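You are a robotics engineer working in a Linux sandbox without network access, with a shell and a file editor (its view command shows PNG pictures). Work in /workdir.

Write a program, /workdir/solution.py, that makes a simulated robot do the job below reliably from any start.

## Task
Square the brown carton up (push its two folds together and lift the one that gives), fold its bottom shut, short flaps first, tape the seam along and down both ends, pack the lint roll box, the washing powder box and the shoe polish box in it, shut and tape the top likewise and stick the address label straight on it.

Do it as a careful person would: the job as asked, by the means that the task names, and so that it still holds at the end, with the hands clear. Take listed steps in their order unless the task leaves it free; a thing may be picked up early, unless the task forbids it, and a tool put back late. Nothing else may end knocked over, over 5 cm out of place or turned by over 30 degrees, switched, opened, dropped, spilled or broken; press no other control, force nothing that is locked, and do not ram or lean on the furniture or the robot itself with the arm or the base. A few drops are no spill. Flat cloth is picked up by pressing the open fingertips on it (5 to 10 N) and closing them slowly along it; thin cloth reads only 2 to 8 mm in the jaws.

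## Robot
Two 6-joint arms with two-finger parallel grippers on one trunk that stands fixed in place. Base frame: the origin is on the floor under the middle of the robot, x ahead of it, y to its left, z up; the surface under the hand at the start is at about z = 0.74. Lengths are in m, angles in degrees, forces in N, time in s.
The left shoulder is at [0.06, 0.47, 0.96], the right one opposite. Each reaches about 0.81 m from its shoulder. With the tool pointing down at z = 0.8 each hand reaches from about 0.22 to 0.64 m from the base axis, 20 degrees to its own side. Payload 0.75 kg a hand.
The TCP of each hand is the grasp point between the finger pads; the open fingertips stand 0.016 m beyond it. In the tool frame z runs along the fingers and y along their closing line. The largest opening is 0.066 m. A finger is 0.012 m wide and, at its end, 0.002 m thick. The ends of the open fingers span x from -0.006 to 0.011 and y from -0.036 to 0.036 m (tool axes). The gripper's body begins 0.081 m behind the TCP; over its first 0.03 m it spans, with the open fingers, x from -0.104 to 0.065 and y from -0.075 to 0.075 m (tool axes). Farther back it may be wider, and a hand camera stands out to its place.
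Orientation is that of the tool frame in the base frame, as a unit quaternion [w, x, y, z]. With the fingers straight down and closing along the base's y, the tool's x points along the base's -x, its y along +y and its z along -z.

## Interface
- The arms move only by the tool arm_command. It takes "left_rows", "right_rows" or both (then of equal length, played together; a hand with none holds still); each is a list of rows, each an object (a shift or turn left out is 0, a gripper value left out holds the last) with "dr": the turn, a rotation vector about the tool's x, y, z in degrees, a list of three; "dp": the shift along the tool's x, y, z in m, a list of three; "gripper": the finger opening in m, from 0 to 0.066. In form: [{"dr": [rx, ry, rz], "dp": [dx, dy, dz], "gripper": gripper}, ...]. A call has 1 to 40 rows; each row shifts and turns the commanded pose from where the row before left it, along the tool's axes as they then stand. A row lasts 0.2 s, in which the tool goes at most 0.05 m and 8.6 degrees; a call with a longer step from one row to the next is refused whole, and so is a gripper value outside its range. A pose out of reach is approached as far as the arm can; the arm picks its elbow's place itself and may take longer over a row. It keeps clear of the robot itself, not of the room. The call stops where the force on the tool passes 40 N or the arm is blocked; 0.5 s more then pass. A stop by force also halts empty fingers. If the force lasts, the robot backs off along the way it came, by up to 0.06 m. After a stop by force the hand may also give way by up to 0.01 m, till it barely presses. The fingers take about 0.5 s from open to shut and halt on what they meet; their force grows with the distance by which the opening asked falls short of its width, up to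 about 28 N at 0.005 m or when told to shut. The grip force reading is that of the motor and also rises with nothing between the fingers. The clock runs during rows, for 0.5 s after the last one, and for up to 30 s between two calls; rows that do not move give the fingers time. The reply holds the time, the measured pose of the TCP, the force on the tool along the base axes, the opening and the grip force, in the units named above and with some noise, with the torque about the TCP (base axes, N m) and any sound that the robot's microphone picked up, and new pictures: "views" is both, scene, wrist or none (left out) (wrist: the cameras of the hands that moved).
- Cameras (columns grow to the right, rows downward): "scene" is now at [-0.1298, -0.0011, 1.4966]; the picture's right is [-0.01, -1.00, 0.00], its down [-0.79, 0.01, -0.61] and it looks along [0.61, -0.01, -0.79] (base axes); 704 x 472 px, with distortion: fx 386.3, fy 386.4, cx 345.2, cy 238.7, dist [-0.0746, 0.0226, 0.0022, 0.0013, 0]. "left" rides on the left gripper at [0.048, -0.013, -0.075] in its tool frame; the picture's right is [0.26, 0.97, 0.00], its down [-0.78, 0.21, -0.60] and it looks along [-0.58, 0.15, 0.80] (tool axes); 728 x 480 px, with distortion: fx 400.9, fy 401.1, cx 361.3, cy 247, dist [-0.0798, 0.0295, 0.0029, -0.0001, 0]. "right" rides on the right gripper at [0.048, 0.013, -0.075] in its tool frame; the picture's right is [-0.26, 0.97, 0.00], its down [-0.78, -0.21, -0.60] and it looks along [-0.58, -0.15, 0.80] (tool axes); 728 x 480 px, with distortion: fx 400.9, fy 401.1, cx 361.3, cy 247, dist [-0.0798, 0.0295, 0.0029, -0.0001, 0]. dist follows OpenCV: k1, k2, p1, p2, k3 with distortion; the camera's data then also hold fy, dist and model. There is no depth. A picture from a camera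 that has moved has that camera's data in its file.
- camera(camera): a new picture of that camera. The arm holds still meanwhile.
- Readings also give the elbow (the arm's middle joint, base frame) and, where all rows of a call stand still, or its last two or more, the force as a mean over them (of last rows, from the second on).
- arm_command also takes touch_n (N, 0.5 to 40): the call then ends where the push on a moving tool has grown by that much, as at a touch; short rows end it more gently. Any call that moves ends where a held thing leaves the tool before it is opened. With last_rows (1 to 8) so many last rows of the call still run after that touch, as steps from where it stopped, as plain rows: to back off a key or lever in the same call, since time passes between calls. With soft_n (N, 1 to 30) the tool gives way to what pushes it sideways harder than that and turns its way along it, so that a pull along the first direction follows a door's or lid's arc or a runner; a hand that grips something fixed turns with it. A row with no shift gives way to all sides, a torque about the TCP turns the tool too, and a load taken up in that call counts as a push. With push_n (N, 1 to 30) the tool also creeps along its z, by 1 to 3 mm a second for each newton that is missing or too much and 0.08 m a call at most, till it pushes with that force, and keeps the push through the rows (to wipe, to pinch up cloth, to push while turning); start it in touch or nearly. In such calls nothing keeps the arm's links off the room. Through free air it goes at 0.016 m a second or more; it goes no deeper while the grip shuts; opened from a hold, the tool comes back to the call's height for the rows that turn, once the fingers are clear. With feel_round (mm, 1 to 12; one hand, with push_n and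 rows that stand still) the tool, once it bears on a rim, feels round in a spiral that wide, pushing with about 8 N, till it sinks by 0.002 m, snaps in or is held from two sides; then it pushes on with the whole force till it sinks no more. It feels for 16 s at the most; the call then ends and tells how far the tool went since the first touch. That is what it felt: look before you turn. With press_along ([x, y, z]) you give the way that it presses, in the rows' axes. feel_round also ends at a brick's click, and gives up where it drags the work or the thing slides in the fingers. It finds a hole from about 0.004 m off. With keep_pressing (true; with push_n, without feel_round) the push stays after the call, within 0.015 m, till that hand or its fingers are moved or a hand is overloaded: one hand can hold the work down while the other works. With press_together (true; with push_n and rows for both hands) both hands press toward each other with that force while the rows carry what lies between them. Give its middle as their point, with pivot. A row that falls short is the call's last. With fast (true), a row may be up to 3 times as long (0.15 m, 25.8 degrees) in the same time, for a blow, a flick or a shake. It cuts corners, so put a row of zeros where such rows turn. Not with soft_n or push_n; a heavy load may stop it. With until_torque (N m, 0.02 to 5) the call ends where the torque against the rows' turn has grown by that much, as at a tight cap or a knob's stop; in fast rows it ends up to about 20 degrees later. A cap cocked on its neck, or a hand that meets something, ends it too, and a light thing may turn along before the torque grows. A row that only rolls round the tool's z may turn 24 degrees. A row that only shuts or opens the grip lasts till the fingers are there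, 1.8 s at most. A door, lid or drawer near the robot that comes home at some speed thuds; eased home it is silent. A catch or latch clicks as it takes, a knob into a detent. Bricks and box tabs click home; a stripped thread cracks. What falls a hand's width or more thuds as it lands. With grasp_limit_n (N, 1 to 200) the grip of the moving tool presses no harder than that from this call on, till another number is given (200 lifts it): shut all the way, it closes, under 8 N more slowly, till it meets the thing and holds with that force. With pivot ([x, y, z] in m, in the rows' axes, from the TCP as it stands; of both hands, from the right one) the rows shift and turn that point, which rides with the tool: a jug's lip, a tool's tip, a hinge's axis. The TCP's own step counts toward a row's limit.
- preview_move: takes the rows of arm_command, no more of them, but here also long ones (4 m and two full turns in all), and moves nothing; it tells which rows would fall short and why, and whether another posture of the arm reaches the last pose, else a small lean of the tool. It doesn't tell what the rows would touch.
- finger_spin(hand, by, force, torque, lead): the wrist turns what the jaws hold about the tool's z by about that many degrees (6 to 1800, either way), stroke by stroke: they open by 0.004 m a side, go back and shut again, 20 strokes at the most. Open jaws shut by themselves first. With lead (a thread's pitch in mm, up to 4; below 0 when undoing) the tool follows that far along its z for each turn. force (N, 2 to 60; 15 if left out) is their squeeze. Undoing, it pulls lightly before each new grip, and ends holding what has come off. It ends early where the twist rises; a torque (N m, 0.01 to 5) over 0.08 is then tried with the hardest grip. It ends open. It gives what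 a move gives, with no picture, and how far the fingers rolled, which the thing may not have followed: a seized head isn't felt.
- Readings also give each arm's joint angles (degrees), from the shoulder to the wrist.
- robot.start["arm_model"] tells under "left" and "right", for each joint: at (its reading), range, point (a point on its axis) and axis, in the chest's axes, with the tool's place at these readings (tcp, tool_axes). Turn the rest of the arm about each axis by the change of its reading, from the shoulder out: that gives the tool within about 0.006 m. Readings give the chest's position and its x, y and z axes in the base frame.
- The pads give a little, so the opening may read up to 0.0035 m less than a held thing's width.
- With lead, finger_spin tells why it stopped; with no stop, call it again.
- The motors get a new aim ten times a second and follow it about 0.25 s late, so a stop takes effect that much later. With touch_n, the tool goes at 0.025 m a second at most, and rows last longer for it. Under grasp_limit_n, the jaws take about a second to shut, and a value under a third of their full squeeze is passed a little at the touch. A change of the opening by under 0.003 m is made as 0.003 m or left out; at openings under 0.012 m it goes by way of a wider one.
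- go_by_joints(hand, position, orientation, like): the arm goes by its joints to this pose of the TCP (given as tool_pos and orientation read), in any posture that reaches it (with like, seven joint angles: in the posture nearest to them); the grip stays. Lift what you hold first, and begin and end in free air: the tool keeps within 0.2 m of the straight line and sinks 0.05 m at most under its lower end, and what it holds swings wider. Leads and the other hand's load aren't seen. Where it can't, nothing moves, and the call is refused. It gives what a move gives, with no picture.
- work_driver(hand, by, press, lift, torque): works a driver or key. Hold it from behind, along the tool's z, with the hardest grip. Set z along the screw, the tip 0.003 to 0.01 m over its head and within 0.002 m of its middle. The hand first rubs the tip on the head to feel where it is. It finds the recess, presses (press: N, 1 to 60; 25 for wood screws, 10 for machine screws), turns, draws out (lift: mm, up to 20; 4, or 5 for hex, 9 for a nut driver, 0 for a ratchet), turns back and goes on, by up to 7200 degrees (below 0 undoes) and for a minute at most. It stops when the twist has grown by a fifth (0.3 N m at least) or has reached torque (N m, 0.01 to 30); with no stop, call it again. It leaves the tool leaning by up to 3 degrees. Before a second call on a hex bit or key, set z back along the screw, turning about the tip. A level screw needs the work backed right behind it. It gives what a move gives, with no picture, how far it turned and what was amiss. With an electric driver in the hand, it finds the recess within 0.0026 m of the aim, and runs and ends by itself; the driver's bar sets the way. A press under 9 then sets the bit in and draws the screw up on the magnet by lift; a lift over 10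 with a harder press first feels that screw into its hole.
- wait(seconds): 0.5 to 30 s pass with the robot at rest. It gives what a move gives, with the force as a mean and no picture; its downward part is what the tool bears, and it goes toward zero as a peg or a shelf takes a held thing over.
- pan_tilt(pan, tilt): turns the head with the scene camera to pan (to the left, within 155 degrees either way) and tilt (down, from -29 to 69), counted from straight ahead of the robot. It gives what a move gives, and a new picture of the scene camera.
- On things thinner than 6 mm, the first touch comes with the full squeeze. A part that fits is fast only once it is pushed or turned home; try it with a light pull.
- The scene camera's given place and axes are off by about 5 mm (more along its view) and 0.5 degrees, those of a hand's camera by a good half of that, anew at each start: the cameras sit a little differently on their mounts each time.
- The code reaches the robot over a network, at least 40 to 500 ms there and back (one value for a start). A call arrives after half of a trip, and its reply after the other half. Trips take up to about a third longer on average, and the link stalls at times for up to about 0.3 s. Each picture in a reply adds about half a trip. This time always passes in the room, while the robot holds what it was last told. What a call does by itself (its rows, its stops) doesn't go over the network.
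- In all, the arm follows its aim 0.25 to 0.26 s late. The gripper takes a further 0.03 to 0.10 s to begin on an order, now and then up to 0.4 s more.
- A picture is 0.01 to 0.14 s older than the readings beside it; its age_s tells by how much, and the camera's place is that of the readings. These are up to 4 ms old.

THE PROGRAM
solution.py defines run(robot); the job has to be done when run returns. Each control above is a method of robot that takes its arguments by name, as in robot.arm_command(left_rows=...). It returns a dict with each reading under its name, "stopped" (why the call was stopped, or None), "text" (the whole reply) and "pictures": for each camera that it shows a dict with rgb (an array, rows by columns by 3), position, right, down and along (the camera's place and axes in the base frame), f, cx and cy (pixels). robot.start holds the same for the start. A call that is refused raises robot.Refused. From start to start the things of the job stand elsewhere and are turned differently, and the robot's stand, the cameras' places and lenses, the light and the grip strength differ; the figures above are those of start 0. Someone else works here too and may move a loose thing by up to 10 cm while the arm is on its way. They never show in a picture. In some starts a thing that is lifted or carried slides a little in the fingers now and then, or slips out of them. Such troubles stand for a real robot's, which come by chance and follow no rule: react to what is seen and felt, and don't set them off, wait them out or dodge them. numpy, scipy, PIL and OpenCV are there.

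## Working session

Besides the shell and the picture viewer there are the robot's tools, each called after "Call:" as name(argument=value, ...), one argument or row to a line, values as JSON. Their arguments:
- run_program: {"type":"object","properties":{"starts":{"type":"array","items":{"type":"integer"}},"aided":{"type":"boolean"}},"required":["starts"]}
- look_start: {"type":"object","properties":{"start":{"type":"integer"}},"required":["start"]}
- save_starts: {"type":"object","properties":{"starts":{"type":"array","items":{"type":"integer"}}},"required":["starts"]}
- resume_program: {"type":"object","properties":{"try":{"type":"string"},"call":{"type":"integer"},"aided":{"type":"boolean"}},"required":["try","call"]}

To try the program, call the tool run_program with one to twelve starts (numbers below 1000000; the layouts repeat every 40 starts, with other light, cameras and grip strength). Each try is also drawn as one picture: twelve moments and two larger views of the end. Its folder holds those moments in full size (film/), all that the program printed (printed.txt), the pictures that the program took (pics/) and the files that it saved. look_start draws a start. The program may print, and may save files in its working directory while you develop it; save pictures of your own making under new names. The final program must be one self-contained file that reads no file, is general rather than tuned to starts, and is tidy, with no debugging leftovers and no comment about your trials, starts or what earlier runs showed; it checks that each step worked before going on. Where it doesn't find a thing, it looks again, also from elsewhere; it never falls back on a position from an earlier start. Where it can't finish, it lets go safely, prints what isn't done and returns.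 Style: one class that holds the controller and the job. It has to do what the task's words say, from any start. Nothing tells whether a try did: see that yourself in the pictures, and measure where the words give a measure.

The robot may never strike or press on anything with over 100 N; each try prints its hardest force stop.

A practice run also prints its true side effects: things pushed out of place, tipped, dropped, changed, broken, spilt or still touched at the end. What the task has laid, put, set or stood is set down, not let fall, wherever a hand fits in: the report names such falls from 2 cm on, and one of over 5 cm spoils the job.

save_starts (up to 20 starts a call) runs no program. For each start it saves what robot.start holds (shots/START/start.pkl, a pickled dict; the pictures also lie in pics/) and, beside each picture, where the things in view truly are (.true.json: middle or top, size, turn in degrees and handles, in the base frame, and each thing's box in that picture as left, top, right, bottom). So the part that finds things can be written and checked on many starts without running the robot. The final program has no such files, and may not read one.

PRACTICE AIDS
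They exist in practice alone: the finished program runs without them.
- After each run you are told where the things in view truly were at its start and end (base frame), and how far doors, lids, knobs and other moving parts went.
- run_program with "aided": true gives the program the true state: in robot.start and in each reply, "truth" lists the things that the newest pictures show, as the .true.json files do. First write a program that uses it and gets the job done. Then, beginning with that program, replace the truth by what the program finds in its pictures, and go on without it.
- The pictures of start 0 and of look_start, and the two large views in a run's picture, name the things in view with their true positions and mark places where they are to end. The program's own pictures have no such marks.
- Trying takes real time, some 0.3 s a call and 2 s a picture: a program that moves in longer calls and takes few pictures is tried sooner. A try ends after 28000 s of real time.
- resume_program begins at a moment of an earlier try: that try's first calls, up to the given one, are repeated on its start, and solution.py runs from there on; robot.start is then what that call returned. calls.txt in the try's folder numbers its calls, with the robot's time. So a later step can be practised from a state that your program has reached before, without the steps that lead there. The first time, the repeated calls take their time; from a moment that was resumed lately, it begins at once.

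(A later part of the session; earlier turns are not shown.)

Call:
run_program(
  starts=[0,7,24,36],
  aided=true,
)

```text
start 0: the program ran to its end; ended at 305 s after 169 calls; force stops 0; side effects: none; picture: runs/130_start0/film.png
truly, at the start (base frame, m): brown carton middle [0.405, 0.005, 0.742], turned -90.0 degrees; lint roll box middle [0.595, 0.079, 0.763], turned 138.0 degrees; brown carton inside top [0.36, 0.005, 0.818], turned -90.0 degrees; washing powder box middle [0.629, -0.098, 0.76], turned 10.0 degrees; shoe polish box middle [0.6, -0.205, 0.758], turned -177.0 degrees; address label middle [0.55, 0.22, 0.815], turned -90.0 degrees; brown carton back bottom flap middle [0.316, -0.145, 0.751], turned to 0.0 degrees (shut 90.0, open 0.0); brown carton back wall middle [0.405, -0.145, 0.751], turned to 178.0 degrees (shut 90.0, open 0.0); brown carton left bottom flap middle [0.32, 0.04, 0.748], turned to 0.0 degrees (shut 90.0, open 0.0); brown carton front bottom flap middle [0.316, 0.005, 0.742], turned to 0.0 degrees (shut 90.0, open 0.0); brown carton back top flap middle [0.494, -0.145, 0.751], turned to 0.0 degrees (shut 90.0, open 0.0); brown carton left wall middle [0.405, 0.04, 0.748], turned to 2.0 degrees (shut 90.0, open 0.0); brown carton left top flap middle [0.49, 0.04, 0.748], turned to 0.0 degrees (shut 90.0, open 0.0); brown carton front top flap middle [0.494, 0.005, 0.742], turned to 0.0 degrees (shut 90.0, open 0.0); label feeder middle [0.576, 0.22, 0.777], turned -90.0 degrees; red tape gun middle [0.444, -0.403, 0.769], turned 5.0 degrees
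truly, at the end (base frame, m): brown carton middle [0.311, -0.078, 0.866], turned -69.0 degrees; lint roll box middle [0.595, 0.079, 0.763], turned 138.0 degrees; brown carton inside top [0.383, -0.05, 0.911], turned -69.0 degrees; washing powder box middle [0.629, -0.098, 0.76], turned 10.0 degrees; shoe polish box middle [0.6, -0.205, 0.758], turned -177.0 degrees; address label middle [0.55, 0.22, 0.815], turned -90.0 degrees; red tape gun middle [0.444, -0.403, 0.769], turned 5.0 degrees; twin castor middle [0.555, 0.482, 0.784], turned -90.0 degrees; twin castor middle [0.555, 0.558, 0.784], turned -90.0 degrees; brown carton right bottom flap middle [0.425, -0.16, 0.951], turned to -1.2 degrees (shut 90.0, open 0.0); twin castor middle [0.635, 0.482, 0.784], turned -90.0 degrees; twin castor middle [0.635, 0.558, 0.784], turned -90.0 degrees; castor block middle [0.595, 0.53, 0.753], turned -90.0 degrees; brown carton right wall middle [0.425, -0.159, 0.866], turned to 86.2 degrees (shut 90.0, open 0.0)
truly, parts that move: brown carton back bottom flap turns from 90 (shut) to 0 (open) degrees: 0 at the start, -13 to 0 on the way, -7 at the end; brown carton back wall turns from 90 (shut) to 0 (open) degrees: 178 at the start, 45 to 178 on the way, 92.8 at the end; brown carton left bottom flap turns from 90 (shut) to 0 (open) degrees: 0 at the start, -14.7 to 81 on the way, 46.8 at the end; brown carton front bottom flap turns from 90 (shut) to 0 (open) degrees: 0 at the start, -0.3 to 0.1 on the way, -0.3 at the end; brown carton back top flap turns from 90 (shut) to 0 (open) degrees: 0 at the start, 0 to 10.1 on the way, 1.6 at the end; brown carton left wall turns from 90 (shut) to 0 (open) degrees: 2 at the start, 2 to 135 on the way, 87.2 at the end; brown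 carton left top flap turns from 90 (shut) to 0 (open) degrees: 0 at the start, 0 to 0 on the way, -0 at the end; brown carton front top flap turns from 90 (shut) to 0 (open) degrees: 0 at the start, 0 to 1.8 on the way, 1 at the end

start 7: the program ran to its end; ended at 395 s after 186 calls; force stops 0; side effects: none; picture: runs/130_start7/film.png
truly, at the start (base frame, m): lint roll box middle [0.578, -0.03, 0.763], turned -51.0 degrees; brown carton inside top [0.31, -0.045, 0.818], turned -90.0 degrees; washing powder box middle [0.578, -0.162, 0.76], turned -83.0 degrees; shoe polish box middle [0.558, -0.306, 0.758], turned 154.0 degrees; address label middle [0.5, 0.17, 0.815], turned -90.0 degrees; brown carton back wall middle [0.355, -0.195, 0.751], turned to 178.0 degrees (shut 90.0, open 0.0); brown carton back bottom flap middle [0.266, -0.195, 0.751], turned to 0.0 degrees (shut 90.0, open 0.0); brown carton back top flap middle [0.444, -0.195, 0.751], turned to 0.0 degrees (shut 90.0, open 0.0); twin castor middle [0.505, 0.508, 0.784], turned -90.0 degrees; twin castor middle [0.585, 0.508, 0.784], turned -90.0 degrees; twin castor middle [0.505, 0.432, 0.784], turned -90.0 degrees; red tape gun middle [0.394, -0.453, 0.769], turned 5.0 degrees; brown carton front bottom flap middle [0.266, -0.045, 0.742], turned to 0.0 degrees (shut 90.0, open 0.0); brown carton front top flap middle [0.444, -0.045, 0.742], turned to 0.0 degrees (shut 90.0, open 0.0); brown carton left wall middle [0.355, -0.01, 0.748], turned to 2.0 degrees (shut 90.0, open 0.0); brown carton left bottom flap middle [0.27, -0.01, 0.748], turned to 0.0 degrees (shut 90.0, open 0.0)
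truly, at the end (base frame, m): brown carton middle [0.308, -0.09, 0.866], turned -65.0 degrees; lint roll box middle [0.578, -0.03, 0.763], turned -51.0 degrees; brown carton inside top [0.378, -0.058, 0.911], turned -65.0 degrees; washing powder box middle [0.599, -0.182, 0.76], turned -31.0 degrees; shoe polish box middle [0.558, -0.306, 0.758], turned 154.0 degrees; address label middle [0.5, 0.17, 0.815], turned -90.0 degrees; twin castor middle [0.505, 0.508, 0.784], turned -90.0 degrees; red tape gun middle [0.394, -0.453, 0.769], turned 5.0 degrees; twin castor middle [0.505, 0.432, 0.784], turned -90.0 degrees; twin castor middle [0.585, 0.508, 0.784], turned -90.0 degrees; twin castor middle [0.585, 0.432, 0.784], turned -90.0 degrees; brown carton right bottom flap middle [0.427, -0.165, 0.951], turned to -1.1 degrees (shut 90.0, open 0.0); castor block middle [0.545, 0.48, 0.753], turned -90.0 degrees; brown carton right wall middle [0.427, -0.164, 0.866], turned to 86.0 degrees (shut 90.0, open 0.0)
truly, parts that move: brown carton back wall turns from 90 (shut) to 0 (open) degrees: 178 at the start, 45 to 178 on the way, 92.4 at the end; brown carton back bottom flap turns from 90 (shut) to 0 (open) degrees: 0 at the start, -8.3 to 0 on the way, -7.6 at the end; brown carton back top flap turns from 90 (shut) to 0 (open) degrees: 0 at the start, 0 to 7.2 on the way, 1.5 at the end; brown carton front bottom flap turns from 90 (shut) to 0 (open) degrees: 0 at the start, -0.4 to 0.3 on the way, -0.4 at the end; brown carton front top flap turns from 90 (shut) to 0 (open) degrees: 0 at the start, 0 to 1 on the way, 0.9 at the end; brown carton left wall turns from 90 (shut) to 0 (open) degrees: 2 at the start, 2 to 135 on the way, 87.6 at the end; brown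 carton left bottom flap turns from 90 (shut) to 0 (open) degrees: 0 at the start, -11.7 to 77.5 on the way, 44.9 at the end; brown carton left top flap turns from 90 (shut) to 0 (open) degrees: 0 at the start, 0 to 0 on the way, -0 at the end

start 24: the program ran to its end; ended at 657 s after 322 calls; force stops 0; side effects: none; picture: runs/130_start24/film.png
truly, at the start (base frame, m): brown carton middle [0.355, 0.055, 0.742], turned -90.0 degrees; lint roll box middle [0.595, 0.089, 0.763], turned -40.0 degrees; brown carton inside top [0.31, 0.055, 0.818], turned -90.0 degrees; washing powder box middle [0.565, -0.069, 0.76], turned -126.0 degrees; shoe polish box middle [0.599, -0.184, 0.758], turned -40.0 degrees; address label middle [0.5, 0.27, 0.815], turned -90.0 degrees; brown carton back wall middle [0.355, -0.095, 0.751], turned to 178.0 degrees (shut 90.0, open 0.0); brown carton back bottom flap middle [0.266, -0.095, 0.751], turned to 0.0 degrees (shut 90.0, open 0.0); brown carton back top flap middle [0.444, -0.095, 0.751], turned to 0.0 degrees (shut 90.0, open 0.0); label feeder middle [0.526, 0.27, 0.777], turned -90.0 degrees; brown carton left wall middle [0.355, 0.09, 0.748], turned to 2.0 degrees (shut 90.0, open 0.0); brown carton left top flap middle [0.44, 0.09, 0.748], turned to 0.0 degrees (shut 90.0, open 0.0); brown carton left bottom flap middle [0.27, 0.09, 0.748], turned to 0.0 degrees (shut 90.0, open 0.0); brown carton front bottom flap middle [0.266, 0.055, 0.742], turned to 0.0 degrees (shut 90.0, open 0.0); brown carton front top flap middle [0.444, 0.055, 0.742], turned to 0.0 degrees (shut 90.0, open 0.0); red tape gun middle [0.394, -0.353, 0.769], turned 5.0 degrees
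truly, at the end (base frame, m): brown carton middle [0.332, -0.174, 0.866], turned -42.0 degrees; lint roll box middle [0.595, 0.089, 0.763], turned -40.0 degrees; brown carton inside top [0.383, -0.117, 0.911], turned -42.0 degrees; washing powder box middle [0.565, -0.069, 0.76], turned -126.0 degrees; shoe polish box middle [0.599, -0.184, 0.758], turned -40.0 degrees; address label middle [0.5, 0.27, 0.815], turned -90.0 degrees; twin castor middle [0.505, 0.533, 0.784], turned -90.0 degrees; twin castor middle [0.505, 0.609, 0.784], turned -90.0 degrees; red tape gun middle [0.386, -0.358, 0.769], turned 3.0 degrees; twin castor middle [0.585, 0.533, 0.784], turned -90.0 degrees; twin castor middle [0.585, 0.609, 0.784], turned -90.0 degrees; castor block middle [0.545, 0.58, 0.753], turned -90.0 degrees; brown carton front bottom flap middle [0.357, -0.146, 0.917], turned to 90.3 degrees (shut 90.0, open 0.0); brown carton right wall middle [0.467, -0.192, 0.866], turned to 89.0 degrees (shut 90.0, open 0.0); label feeder middle [0.526, 0.27, 0.777], turned -90.0 degrees
truly, parts that move: brown carton back wall turns from 90 (shut) to 0 (open) degrees: 178 at the start, 45 to 178 on the way, 91 at the end; brown carton back bottom flap turns from 90 (shut) to 0 (open) degrees: 0 at the start, -9.6 to 90.3 on the way, 90.3 at the end; brown carton back top flap turns from 90 (shut) to 0 (open) degrees: 0 at the start, -0.9 to 3.2 on the way, 0.4 at the end; brown carton left wall turns from 90 (shut) to 0 (open) degrees: 2 at the start, 2 to 135 on the way, 89 at the end; brown carton left top flap turns from 90 (shut) to 0 (open) degrees: 0 at the start, 0 to 0 on the way, -0 at the end; brown carton left bottom flap turns from 90 (shut) to 0 (open) degrees: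 0 at the start, -14.1 to 100.7 on the way, 90 at the end; brown carton front bottom flap turns from 90 (shut) to 0 (open) degrees: 0 at the start, -0.3 to 90.8 on the way, 90.3 at the end; brown carton front top flap turns from 90 (shut) to 0 (open) degrees: 0 at the start, -1.7 to 2.4 on the way, 0.1 at the end

start 36: the program ran to its end; ended at 580 s after 329 calls; force stops 0; side effects: none; picture: runs/130_start36/film.png
truly, at the start (base frame, m): brown carton middle [0.405, 0.055, 0.742], turned -90.0 degrees; lint roll box middle [0.446, 0.255, 0.763], turned -129.0 degrees; brown carton inside top [0.36, 0.055, 0.818], turned -90.0 degrees; washing powder box middle [0.642, -0.079, 0.76], turned 123.0 degrees; shoe polish box middle [0.609, -0.174, 0.758], turned -75.0 degrees; address label middle [0.55, 0.27, 0.815], turned -90.0 degrees; brown carton left bottom flap middle [0.32, 0.09, 0.748], turned to 0.0 degrees (shut 90.0, open 0.0); brown carton left wall middle [0.405, 0.09, 0.748], turned to 2.0 degrees (shut 90.0, open 0.0); brown carton front bottom flap middle [0.316, 0.055, 0.742], turned to 0.0 degrees (shut 90.0, open 0.0); brown carton left top flap middle [0.49, 0.09, 0.748], turned to 0.0 degrees (shut 90.0, open 0.0); label feeder middle [0.576, 0.27, 0.777], turned -90.0 degrees; brown carton front top flap middle [0.494, 0.055, 0.742], turned to 0.0 degrees (shut 90.0, open 0.0); brown carton back bottom flap middle [0.316, -0.095, 0.751], turned to 0.0 degrees (shut 90.0, open 0.0); brown carton back wall middle [0.405, -0.095, 0.751], turned to 178.0 degrees (shut 90.0, open 0.0); twin castor middle [0.555, 0.533, 0.784], turned -90.0 degrees; brown carton back top flap middle [0.494, -0.095, 0.751], turned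 to 0.0 degrees (shut 90.0, open 0.0)
truly, at the end (base frame, m): brown carton middle [0.343, -0.16, 0.866], turned -39.0 degrees; lint roll box middle [0.446, 0.255, 0.763], turned -129.0 degrees; brown carton inside top [0.391, -0.1, 0.911], turned -39.0 degrees; washing powder box middle [0.642, -0.079, 0.76], turned 123.0 degrees; shoe polish box middle [0.609, -0.174, 0.758], turned -75.0 degrees; address label middle [0.55, 0.27, 0.815], turned -90.0 degrees; twin castor middle [0.555, 0.533, 0.784], turned -90.0 degrees; twin castor middle [0.555, 0.609, 0.784], turned -90.0 degrees; red tape gun middle [0.438, -0.359, 0.769], turned 3.0 degrees; twin castor middle [0.635, 0.533, 0.784], turned -90.0 degrees; brown carton front bottom flap middle [0.367, -0.13, 0.917], turned to 90.3 degrees (shut 90.0, open 0.0); castor block middle [0.595, 0.58, 0.753], turned -90.0 degrees; twin castor middle [0.635, 0.609, 0.784], turned -90.0 degrees; brown carton right bottom flap middle [0.45, -0.146, 0.909], turned to 96.3 degrees (shut 90.0, open 0.0); brown carton right wall middle [0.479, -0.17, 0.866], turned to 89.1 degrees (shut 90.0, open 0.0)
truly, parts that move: brown carton left bottom flap turns from 90 (shut) to 0 (open) degrees: 0 at the start, -13 to 103.8 on the way, 90 at the end; brown carton left wall turns from 90 (shut) to 0 (open) degrees: 2 at the start, 2 to 135 on the way, 89.1 at the end; brown carton front bottom flap turns from 90 (shut) to 0 (open) degrees: 0 at the start, 0 to 91 on the way, 90.3 at the end; brown carton left top flap turns from 90 (shut) to 0 (open) degrees: 0 at the start, 0 to 0 on the way, 0 at the end; brown carton front top flap turns from 90 (shut) to 0 (open) degrees: 0 at the start, -3.2 to 3.7 on the way, 1.8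 at the end; brown carton back bottom flap turns from 90 (shut) to 0 (open) degrees: 0 at the start, -8.9 to 90.3 on the way, 90.3 at the end; brown carton back wall turns from 90 (shut) to 0 (open) degrees: 178 at the start, 45 to 178 on the way, 90.9 at the end; brown carton back top flap turns from 90 (shut) to 0 (open) degrees: 0 at the start, -0.9 to 7.3 on the way, 0.4 at the end
```

```bash
cd /workdir && cat dev/logs.sh && cat dev/l.sh && dev/logs.sh 25 220
```

```text
#!/bin/bash
# logs of the latest run: logs.sh [tail] [width]
cd /workdir; N=$(ls runs | sed 's/_.*//' | sort -n | tail -1); for r in runs/${N}_*; do echo "--- $r"; tail -${1:-40} $r/log.txt | cut -c1-${2:-220}; done
#!/bin/bash
/workdir/dev/logs.sh 400 ${2:-190} | grep -v '^stayed\|^refine\|^(\|^lead' | sed -E 's/ [lrfK]B=(89|9[0-4])//g; s/ lw=(89|90|91)//; s/  */ /g; s/np.float64//g; s/([0-9]\.[0-9]{3})[0-9]+/\1/g; s/([0-9]{2})\.[0-9]+/\1/g; s/\b0\./\./g; s/, / /g; s/\[ /[/g; s/ t(None|\.0|90)//g; s/carton:/C/; s/ .792\]/]/; s/ grip \[[^]]*\]//; s/ r \[.*heard/ heard/; s/roller s,t,z//; s/ q\[[^]]*\]//' | awk '{k=$0; sub(/^#[0-9]+ /,"",k); if(k!=p)print; p=k}' | tail -${1:-70}
--- runs/130_start0
#103 T carton:[0.406, -0.076, 0.752] y-89 t5 lw=94
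tube [ 0.403 -0.073 88.984 81.431] 0.33386653673907074
#113 T carton:[0.408, -0.076, 0.742] y-91 t0 lw=82
== mark 113 STAGE2 t=205
pinch 0.0155
carton [  0.346  -0.075  95.407 -17.843   0.      0.      0.      0.   ] 0.18406484931996384 0.18406484931996384
#126 T carton:[0.269, -0.058, 0.866] y-85 t90 lw=73
== mark 126 STAGE3 t=233
stayed [  0.345  -0.075  96.74  -18.244   0.      0.      0.      0.   ] 0.16468734518295422
#132 T KB=-9 KT=2 carton:[0.269, -0.058, 0.866] y-85 t90 lw=73
pinch 0.0026
pinch 0.003
#139 T KB=-9 carton:[0.34, -0.204, 0.866] y-47 t89 lB=-15 lw=94
== mark 141 carried t=260
stayed [  0.393  -0.146 134.153   2.724   0.      0.      0.      0.   ] 0.17748532114676094
#146 T KB=-9 carton:[0.339, -0.204, 0.866] y-47 t89 lw=94
#150 T KB=-9 carton:[0.339, -0.204, 0.866] y-47 t90 lB=20 lw=94
#152 T KB=-7 carton:[0.339, -0.204, 0.866] y-47 t90 lB=56 lw=92
#154 T KB=-9 carton:[0.339, -0.204, 0.866] y-47 t90 fT=2 lB=27 lw=93
stayed [  0.393  -0.147 134.003   1.404  40.      0.      0.      0.   ] 0.1937697242284128
#155 T KB=-9 carton:[0.339, -0.204, 0.866] y-47 t90 fT=2 lB=27 lw=93
Stopped: a flap doesn't go down. Not done: fold the bottom, tape the bottom, turn it over, pack the boxes, fold the top, tape the top, stick the label on
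press < hold_down < fold_flaps < shut < work
#159 T KB=-11 box:[0.595, 0.079, 0.763] y138 t0 box:[0.6, -0.205, 0.758] y-177 t0 box:[0.629, -0.098, 0.76] y10 t0 carton:[0.33, -0.192, 0.867] y-46 t90 fT=2 gun:[0.444, -0.403, 0.769] y5 t0 lB=73 label:[0.55, 0.22, 0.81
== mark 159 FAILED t=287
--- runs/130_start24
#283 r [ 0.496 -0.197  1.122] e[-2  2  6] F[6 2 5] w0.022 q[ 18   2  91  48  51 -40] heard: rip
#284 T gun sw 54.4 play 1.6 grip [-0.015 -0.002 -0.005] roller s,t,z [-0.034 -0.     0.011] lean 20 C [ 0.382 -0.12 ] -42.0 90 w0.0218 e [-2  2  6]
== mark 284 half t=563
gun [54.753  0.622  0.269 -0.018  0.   ] 0.4282347065452762
#286 T gun sw 54.4 play 1.6 grip [-0.015 -0.002 -0.005] roller s,t,z [-0.034 -0.     0.011] lean 20 C [ 0.382 -0.12 ] -42.0 90 w0.0218 e [-2  2  6]
#293 r [ 0.272 -0.001  1.128] e[-58  49 -20] F[ 0 -5  0] w0.022 q[ 83   5  88 -58  59  36] heard: rip, rip, rip, rip, rip
#294 r [0.215 0.046 1.104] e[1 1 6] F[ 1 -5 -2] w0.022 q[ 94  18  79 -67  71  37] heard: rip, rip
#295 T gun sw 55.0 play 0.0 grip [-0.015 -0.    -0.005] roller s,t,z [0.101 0.008 0.01 ] lean -46 C [ 0.382 -0.118] -42.0 90 w0.0216 e [1 1 6]
== mark 295 edge t=591
#297 T gun sw 54.7 play 0.0 grip [-0.015 -0.001 -0.006] roller s,t,z [0.118 0.008 0.004] lean -46 C [ 0.382 -0.118] -42.0 90 w0.0216 e [ 1  0 10]
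lead 0.009390130326015373 -0.01665719956737896
#299 T gun sw 54.7 play 0.6 grip [-0.015 -0.001 -0.006] roller s,t,z [ 0.125  0.005 -0.013] lean -67 C [ 0.382 -0.118] -42.0 90 w0.0216 e [-1  1 -2]
#300 r [0.158 0.094 1.028] e[ 2  1 -2] F[-4  5 -2] w0.023 q[102  40  69 -83  84  33] heard: rip
#301 T gun sw 56.9 play 7.0 grip [-0.015 -0.001 -0.005] roller s,t,z [ 0.125  0.012 -0.011] lean -66 C [ 0.382 -0.118] -42.0 90 w0.0232 e [ 2  1 -2]
#302 r [0.157 0.095 0.991] e[ 3  0 -3] F[-5  4 -2] w0.024 q[102  42  71 -84  84  36] heard: rip
#303 T gun sw 56.7 play 7.8 grip [-0.014 -0.002 -0.005] roller s,t,z [ 0.126  0.012 -0.045] lean -66 C [ 0.383 -0.118] -42.0 90 w0.0235 e [ 3  0 -3]
#305 T gun sw 56.6 play 7.6 grip [-0.014 -0.002 -0.005] roller s,t,z [ 0.189  0.013 -0.058] lean -28 C [ 0.383 -0.118] -42.0 90 w0.0235 e [-2 -1  5]
#306 r [ 0.565 -0.254  1.173] e[-2  2  2] F[-8 -1 -8] w0.022 q[ 12  10  70  37  59 -43] heard: snap
#312 T KB=90 carton:[0.332, -0.174, 0.866] y-42 t90 fB=90 gun:[0.386, -0.358, 0.77] y3 t2 lB=90 lw=89 rB=94
carton [  0.387  -0.115 139.064  -2.62   90.     90.     90.     90.   ] 0.2491336283037587 0.2491336283037587
#319 T KB=90 carton:[0.332, -0.174, 0.866] y-42 t90 fB=90 lB=90 lw=89 rB=94
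Stopped: the right arm can't reach its work. Not done: tape the bottom, turn it over, pack the boxes, fold the top, tape the top, stick the label on
approach < taped < tape < work
#321 T KB=90 box:[0.565, -0.069, 0.76] y-126 t0 box:[0.595, 0.089, 0.763] y-40 t0 box:[0.599, -0.184, 0.758] y-40 t0 carton:[0.332, -0.174, 0.866] y-42 t90 fB=90 gun:[0.386, -0.358, 0.769] y3 t0 lB=90 label:[0.5, 0.27, 0
== mark 321 FAILED t=656
--- runs/130_start36
#291 r [ 0.504 -0.178  1.122] e[-1  2  4] F[6 1 6] w0.022 q[ 20   6  86  47  52 -40] heard: rip, rip
#292 T gun sw 53.0 play 1.4 grip [-0.014  0.002  0.   ] roller s,t,z [-0.034 -0.005  0.012] lean 19 C [ 0.389 -0.101] -39.0 90 w0.0218 e [-1  2  4]
== mark 292 half t=496
gun [53.448  1.119 -0.061 -0.017  0.001] 0.44924282564538925
#294 T gun sw 53.0 play 1.4 grip [-0.014  0.002  0.   ] roller s,t,z [-0.034 -0.005  0.012] lean 19 C [ 0.389 -0.101] -39.0 90 w0.0218 e [-1  2  4]
#301 r [0.271 0.007 1.127] e[-59  46 -20] F[ 0 -5 -1] w0.022 q[ 83   6  87 -56  58  32] heard: rip, rip, rip, rip
#302 r [0.212 0.052 1.103] e[1 0 6] F[ 1 -6 -2] w0.022 q[ 94  18  78 -66  70  35] heard: rip, rip
#303 T gun sw 54.4 play -0.2 grip [-0.011  0.004  0.   ] roller s,t,z [0.105 0.009 0.011] lean -47 C [ 0.39 -0.1 ] -39.0 90 w0.0217 e [1 0 6]
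== mark 303 edge t=522
#305 T gun sw 54.1 play 0.3 grip [-0.012  0.004  0.   ] roller s,t,z [0.124 0.01  0.002] lean -46 C [ 0.39 -0.1 ] -39.0 90 w0.0217 e [ 2  0 10]
lead 0.011222552656591563 -0.017646237161584227
#307 T gun sw 54.0 play -0.3 grip [-0.011  0.004 -0.   ] roller s,t,z [ 0.128  0.006 -0.011] lean -66 C [ 0.39 -0.1 ] -39.0 90 w0.0217 e [-1  0 -2]
#308 r [0.18  0.089 1.034] e[-21   5  -2] F[ 1  1 -2] w0.023 q[100  38  70 -82  83  28] heard: rip
#309 T gun sw 55.4 play 4.4 grip [-0.011  0.002  0.   ] roller s,t,z [0.097 0.011 0.01 ] lean -70 C [ 0.391 -0.101] -39.0 90 w0.0226 e [-21   5  -2]
#310 r [0.179 0.09  1.003] e[-19   4  -9] F[-1  1  3] w0.022 q[100  40  73 -84  82  29] heard: rip
#311 T gun sw 56.0 play -0.5 grip [-0.009  0.004  0.   ] roller s,t,z [0.085 0.011 0.011] lean -79 C [ 0.391 -0.101] -39.0 90 w0.0217 e [-19   4  -9]
#313 T gun sw 60.4 play -10.4 grip [-0.011  0.005  0.001] roller s,t,z [0.107 0.016 0.013] lean -53 C [ 0.391 -0.101] -39.0 90 w0.024 e [ -8   0 -16]
#314 r [ 0.574 -0.232  1.173] e[-1  1  1] F[-7 -1 -8] w0.022 q[ 14  14  63  35  62 -42] heard: snap
#320 T KB=90 carton:[0.343, -0.16, 0.866] y-39 t90 fB=90 fT=2 gun:[0.438, -0.357, 0.77] y3 t3 lB=90 lw=89 rB=96
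carton [  0.393  -0.102 141.526  -2.39   90.     90.     90.     90.   ] 0.26260906677325896 0.26260906677325896
#327 T KB=90 carton:[0.343, -0.16, 0.866] y-39 t90 fB=90 fT=2 lB=90 lw=89 rB=96
Stopped: the right arm can't reach its work. Not done: tape the bottom, turn it over, pack the boxes, fold the top, tape the top, stick the label on
approach < taped < tape < work
#329 T KB=90 box:[0.446, 0.255, 0.763] y-129 t0 box:[0.609, -0.174, 0.758] y-75 t0 box:[0.642, -0.079, 0.76] y123 t0 carton:[0.343, -0.16, 0.866] y-39 t90 fB=90 fT=2 gun:[0.438, -0.359, 0.769] y3 t0 lB=90 label:[0.55, 0.
== mark 329 FAILED t=579
--- runs/130_start7
#123 T carton:[0.357, -0.127, 0.751] y-91 t5 lw=95
tube [ 0.354 -0.126 89.087 82.406] 0.3282601458702902
#133 T carton:[0.361, -0.131, 0.742] y-91 t0 lw=83
== mark 133 STAGE2 t=280
pinch 0.0199
carton [  0.342  -0.08   96.545 -14.17    0.      0.      0.      0.   ] 0.2064912209685789 0.2064912209685789
#145 T carton:[0.268, -0.071, 0.866] y-86 t90 lw=77
== mark 145 STAGE3 t=311
stayed [  0.343  -0.08   96.195 -13.825   0.      0.      0.      0.   ] 0.19485674969406105
#151 T KB=-8 KT=2 carton:[0.268, -0.071, 0.866] y-86 t90 lw=77
pinch 0.0027
pinch 0.0034
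#157 T KB=-8 carton:[0.34, -0.202, 0.867] y-46 t90 lB=-12 lw=93
== mark 159 carried t=342
stayed [  0.39   -0.144 135.006   1.386   0.      0.      0.      0.   ] 0.21039971247768283
#164 T KB=-8 carton:[0.34, -0.203, 0.867] y-46 t90 lw=93
#167 T KB=-8 carton:[0.34, -0.205, 0.867] y-46 t90 lB=18 lw=93
#169 T KB=-8 carton:[0.34, -0.205, 0.866] y-46 t90 lB=55 lw=92
#171 T KB=-8 carton:[0.34, -0.205, 0.866] y-46 t90 lB=27 lw=92
stayed [  0.391  -0.146 134.806   0.906  40.      0.      0.      0.   ] 0.22462013542621348
#172 T KB=-8 carton:[0.34, -0.205, 0.866] y-46 t90 lB=27 lw=92
Stopped: a flap doesn't go down. Not done: fold the bottom, tape the bottom, turn it over, pack the boxes, fold the top, tape the top, stick the label on
press < hold_down < fold_flaps < shut < work
#176 T KB=-8 box:[0.558, -0.306, 0.758] y154 t0 box:[0.578, -0.03, 0.763] y-51 t0 box:[0.599, -0.182, 0.76] y-31 t0 carton:[0.33, -0.193, 0.866] y-45 t90 gun:[0.394, -0.453, 0.769] y5 t0 lB=71 label:[0.5, 0.17, 0.815] y-
== mark 176 FAILED t=373
```

```bash
cd /workdir && wc src/*.py && cat dev/har.py && cat dev/build.sh
```

```text
   353   2142  15951 src/a_head.py
   178   1299   9705 src/b_see.py
   121    973   6499 src/c_things.py
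   297   1756  15965 src/d_ctrl.py
    82    455   4080 src/e_look.py
   162   1073   9249 src/f_boxes.py
   156   1045   9160 src/g_square.py
   194   1204  10477 src/h_flaps.py
   197   1150   9753 src/i_tape.py
   197   1311  11449 src/j_pack.py
    95    600   5300 src/k_label.py
    51    164   2050 src/l_job.py
  2083  13172 109638 total
import sys,pickle,re,glob,traceback,os,time
sys.path.insert(0,'/workdir/dev')
import job
from job import *
np.set_printoptions(precision=3,suppress=True,linewidth=220)
_f=[]
def log(*a):
    if not _f: _f.append(open('log.txt','w'))
    _f[0].write(' '.join(str(x) for x in a)+'\n'); _f[0].flush()
job.log=log; job.print=log
class Dev(Packer):
    verbose=0; n=0; done=0; until=10; spy=1
    def __init__(s,robot,resume=None):
        s.truth={}; s.lags=[]; s.marks={}; s.kept=[]
        super().__init__(robot)
        if resume:
            s.marks=pickle.load(open(f'/workdir/runs/{resume[0]}/marks.pkl','rb')); st=pickle.loads(s.marks[resume[1]]); s.__dict__.update(st); s.marks={k:v for k,v in s.marks.items() if k<=resume[1]}
            if 'left_tool_pos' in robot.start: assert np.abs(np.subtract(robot.start['right_tool_pos'],s.reading['right_tool_pos'])).max()<.003,'resume mismatch'
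    def mark(s,name=''):
        st={k:v for k,v in s.__dict__.items() if k not in ('robot','marks','verbose','lags','kept','until','spy')}; st['reading']={k:v for k,v in s.reading.items() if k!='pictures'}
        s.marks[s.n]=pickle.dumps(st); pickle.dump(s.marks,open('marks.pkl','wb')); log(f'== mark {s.n} {name} t={s.reading["time"]:.0f}')
    def call(s,control,**a):
        try: r=super().call(control,**a)
        except s.robot.Refused as e: log('REFUSED',control,e); raise
        s.n+=1
        if r.get('pictures'):
            for t in r.get('truth') or []:
                s.truth[t['name'].replace('brown carton ','')]=t
                if t['name'].endswith('wall') and 'now' in t and 'left wall' in s.truth: s.truth['left wall']={**s.truth['left wall'],'now':180-t['now'] if 'back' in t['name'] else t['now']}
        x=[l for l in r['text'].split('\n') if l and not re.match(r'(time|left_|right_|chest|head pan|(left|right) joints allow|stops so|picture)',l)]
        x=[l[:150] for l in x if control in ('arm_command','wait') or r['stopped']]
        if control=='arm_command':
            for h in HANDS:
                if h+'_rows' in a: s.lags.append((h,s.aim_joints[h],s.aim_joints[h]-s.joints(h),s.drag[h],s.trim[h],s.aim[h][2]))
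        if x or (s.verbose and control=='arm_command'): log(f'#{s.n}',*[s.brief(h) for h in HANDS if h+'_rows' in a],*x)
        return r
    def brief(s,h):
        return f"{h[0]} {s.point(h)} e{((s.aim[h][0]-s.pose(h)[0])*1000).round().astype(int)} F{np.round(s.reading[h+'_force']).astype(int)} w{s.width(h):.3f} q{s.joints(h).round().astype(int)}"
    def shoot(s,camera,head=None):
        v=super().shoot(camera,head); s.kept.append((s.n,{**v,'rgb':cv2.imencode('.png',v['rgb'])[1]},dict(s.truth),dict(s.error),pickle.dumps((s.carton,s.things,s.wood)))); return v
    def say(s,*names):
        o=[]
        for n,t in s.truth.items():
            if 'now' in t and (n=='left wall' or 'flap' in n and abs(t['now'])>1.5): o.append(''.join(w[0] if i!=1 or w=='wall' else w[0].upper() for i,w in enumerate(n.replace('back','Kback').split()[:2]))+f"={t['now']:.0f}")
            elif n in ('brown carton',)+names: o.append(f"{n.split()[-1]}:{t.get('centre',t.get('top'))} y{t['yaw']:.0f} t{t.get('tilt')}")
        log(f'#{s.n} T',' '.join(sorted(o)))
    def check(s):
        o=[]
        for n,p in s.things.items():
            t=s.truth.get({'gun':'red tape gun','label':'address label','flat':'inside'}.get(n,n))
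            if not t or not s.blocks_of(n): continue
            c=vec(*t['top'][:2],0)+turn(Z,t['yaw'])@vec(.075,.045,0) if n=='flat' else t['centre']
            o.append(f"{n[:4]} {(p[0]-c[0])*1000:.0f},{(p[1]-c[1])*1000:.0f},{wrap(p[2]-t['yaw']-90*(n not in('flat','gun')),180):.0f}")
        log('err',*o)
    def gun_truth(s):
        g=s.truth['red tape gun']; p,R,_=s.pose('right'); v=R.T@(np.array(g['centre'])-g['handles'][0]); o=R.T@(np.array(g['centre'])-p)
        sw=np.degrees(np.arctan2(v[0],v[2])); ln=np.degrees(np.arcsin(v[1]/np.linalg.norm(v)))+10.25
        A=gun_in_hand((sw,ln,0,0,0))[1]; rol=p+R@(o+A@ROLLER); c=s.truth['brown carton']; a=heading(c['yaw']+180); a=a*np.sign(a@heading(s.carton[2])); r=np.cross(Z,a)
        m=np.array(c['centre']); m=m-r*.076*np.sign((m-s.rim()[0])@r); m[2]=s.rim()[0][2]
        log(f'#{s.n} T gun sw {sw:.1f} play {ln:.1f} grip',(-A.T@o-GRIP).round(3),'roller s,t,z',vec((rol-m)@a,(rol-m)@r,(rol-m)[2]),f'lean {np.degrees(np.arcsin((R@A)[:,0]@a)):.0f}','C',m[:2],c['yaw'],c.get('tilt'),f"w{s.width('right')}",'e',((s.aim['right'][0]-p)*1000).round().astype(int))
    def peek_gun(s):
        if s.spy: s.shoot('scene'); s.gun_truth()
    def skip(s,l): del l[s.until:]; del l[:s.done]
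    def stage(s): s.done+=1; s.mark(f'STAGE{s.done}')
    def trace_back(s): log(' < '.join(f.name for f in traceback.extract_tb(sys.exc_info()[2])[::-1])); s.peek(*GOODS,'address label','red tape gun'); s.mark('FAILED')
    def peek(s,*names,head=None):
        if s.spy: s.shoot('scene',head); s.say(*names)
def go(robot,f,resume=None):
    d=Dev(robot,resume)
    try: f(d)
    except BaseException: log(''.join(traceback.format_exc().splitlines(True)[-7:]))
    pickle.dump(d.kept,open('kept.pkl','wb')); pickle.dump(d.lags,open('lags.pkl','wb'))
#!/bin/bash
cd /workdir; cat src/[a-z]_*.py > dev/job.py
python - <<'P'
import re
H=r'(log|self\.(peek|peek_gun|mark|say|gun_truth|check|skip|stage|trace_back))\('
o=[re.sub(r'; '+H+'.*','',l) for l in open('/workdir/dev/job.py') if not re.match(r'\s*'+H,l)]
open('/workdir/dev/final.py','w').write(''.join(o)); compile(''.join(o),'final','exec')
P
```

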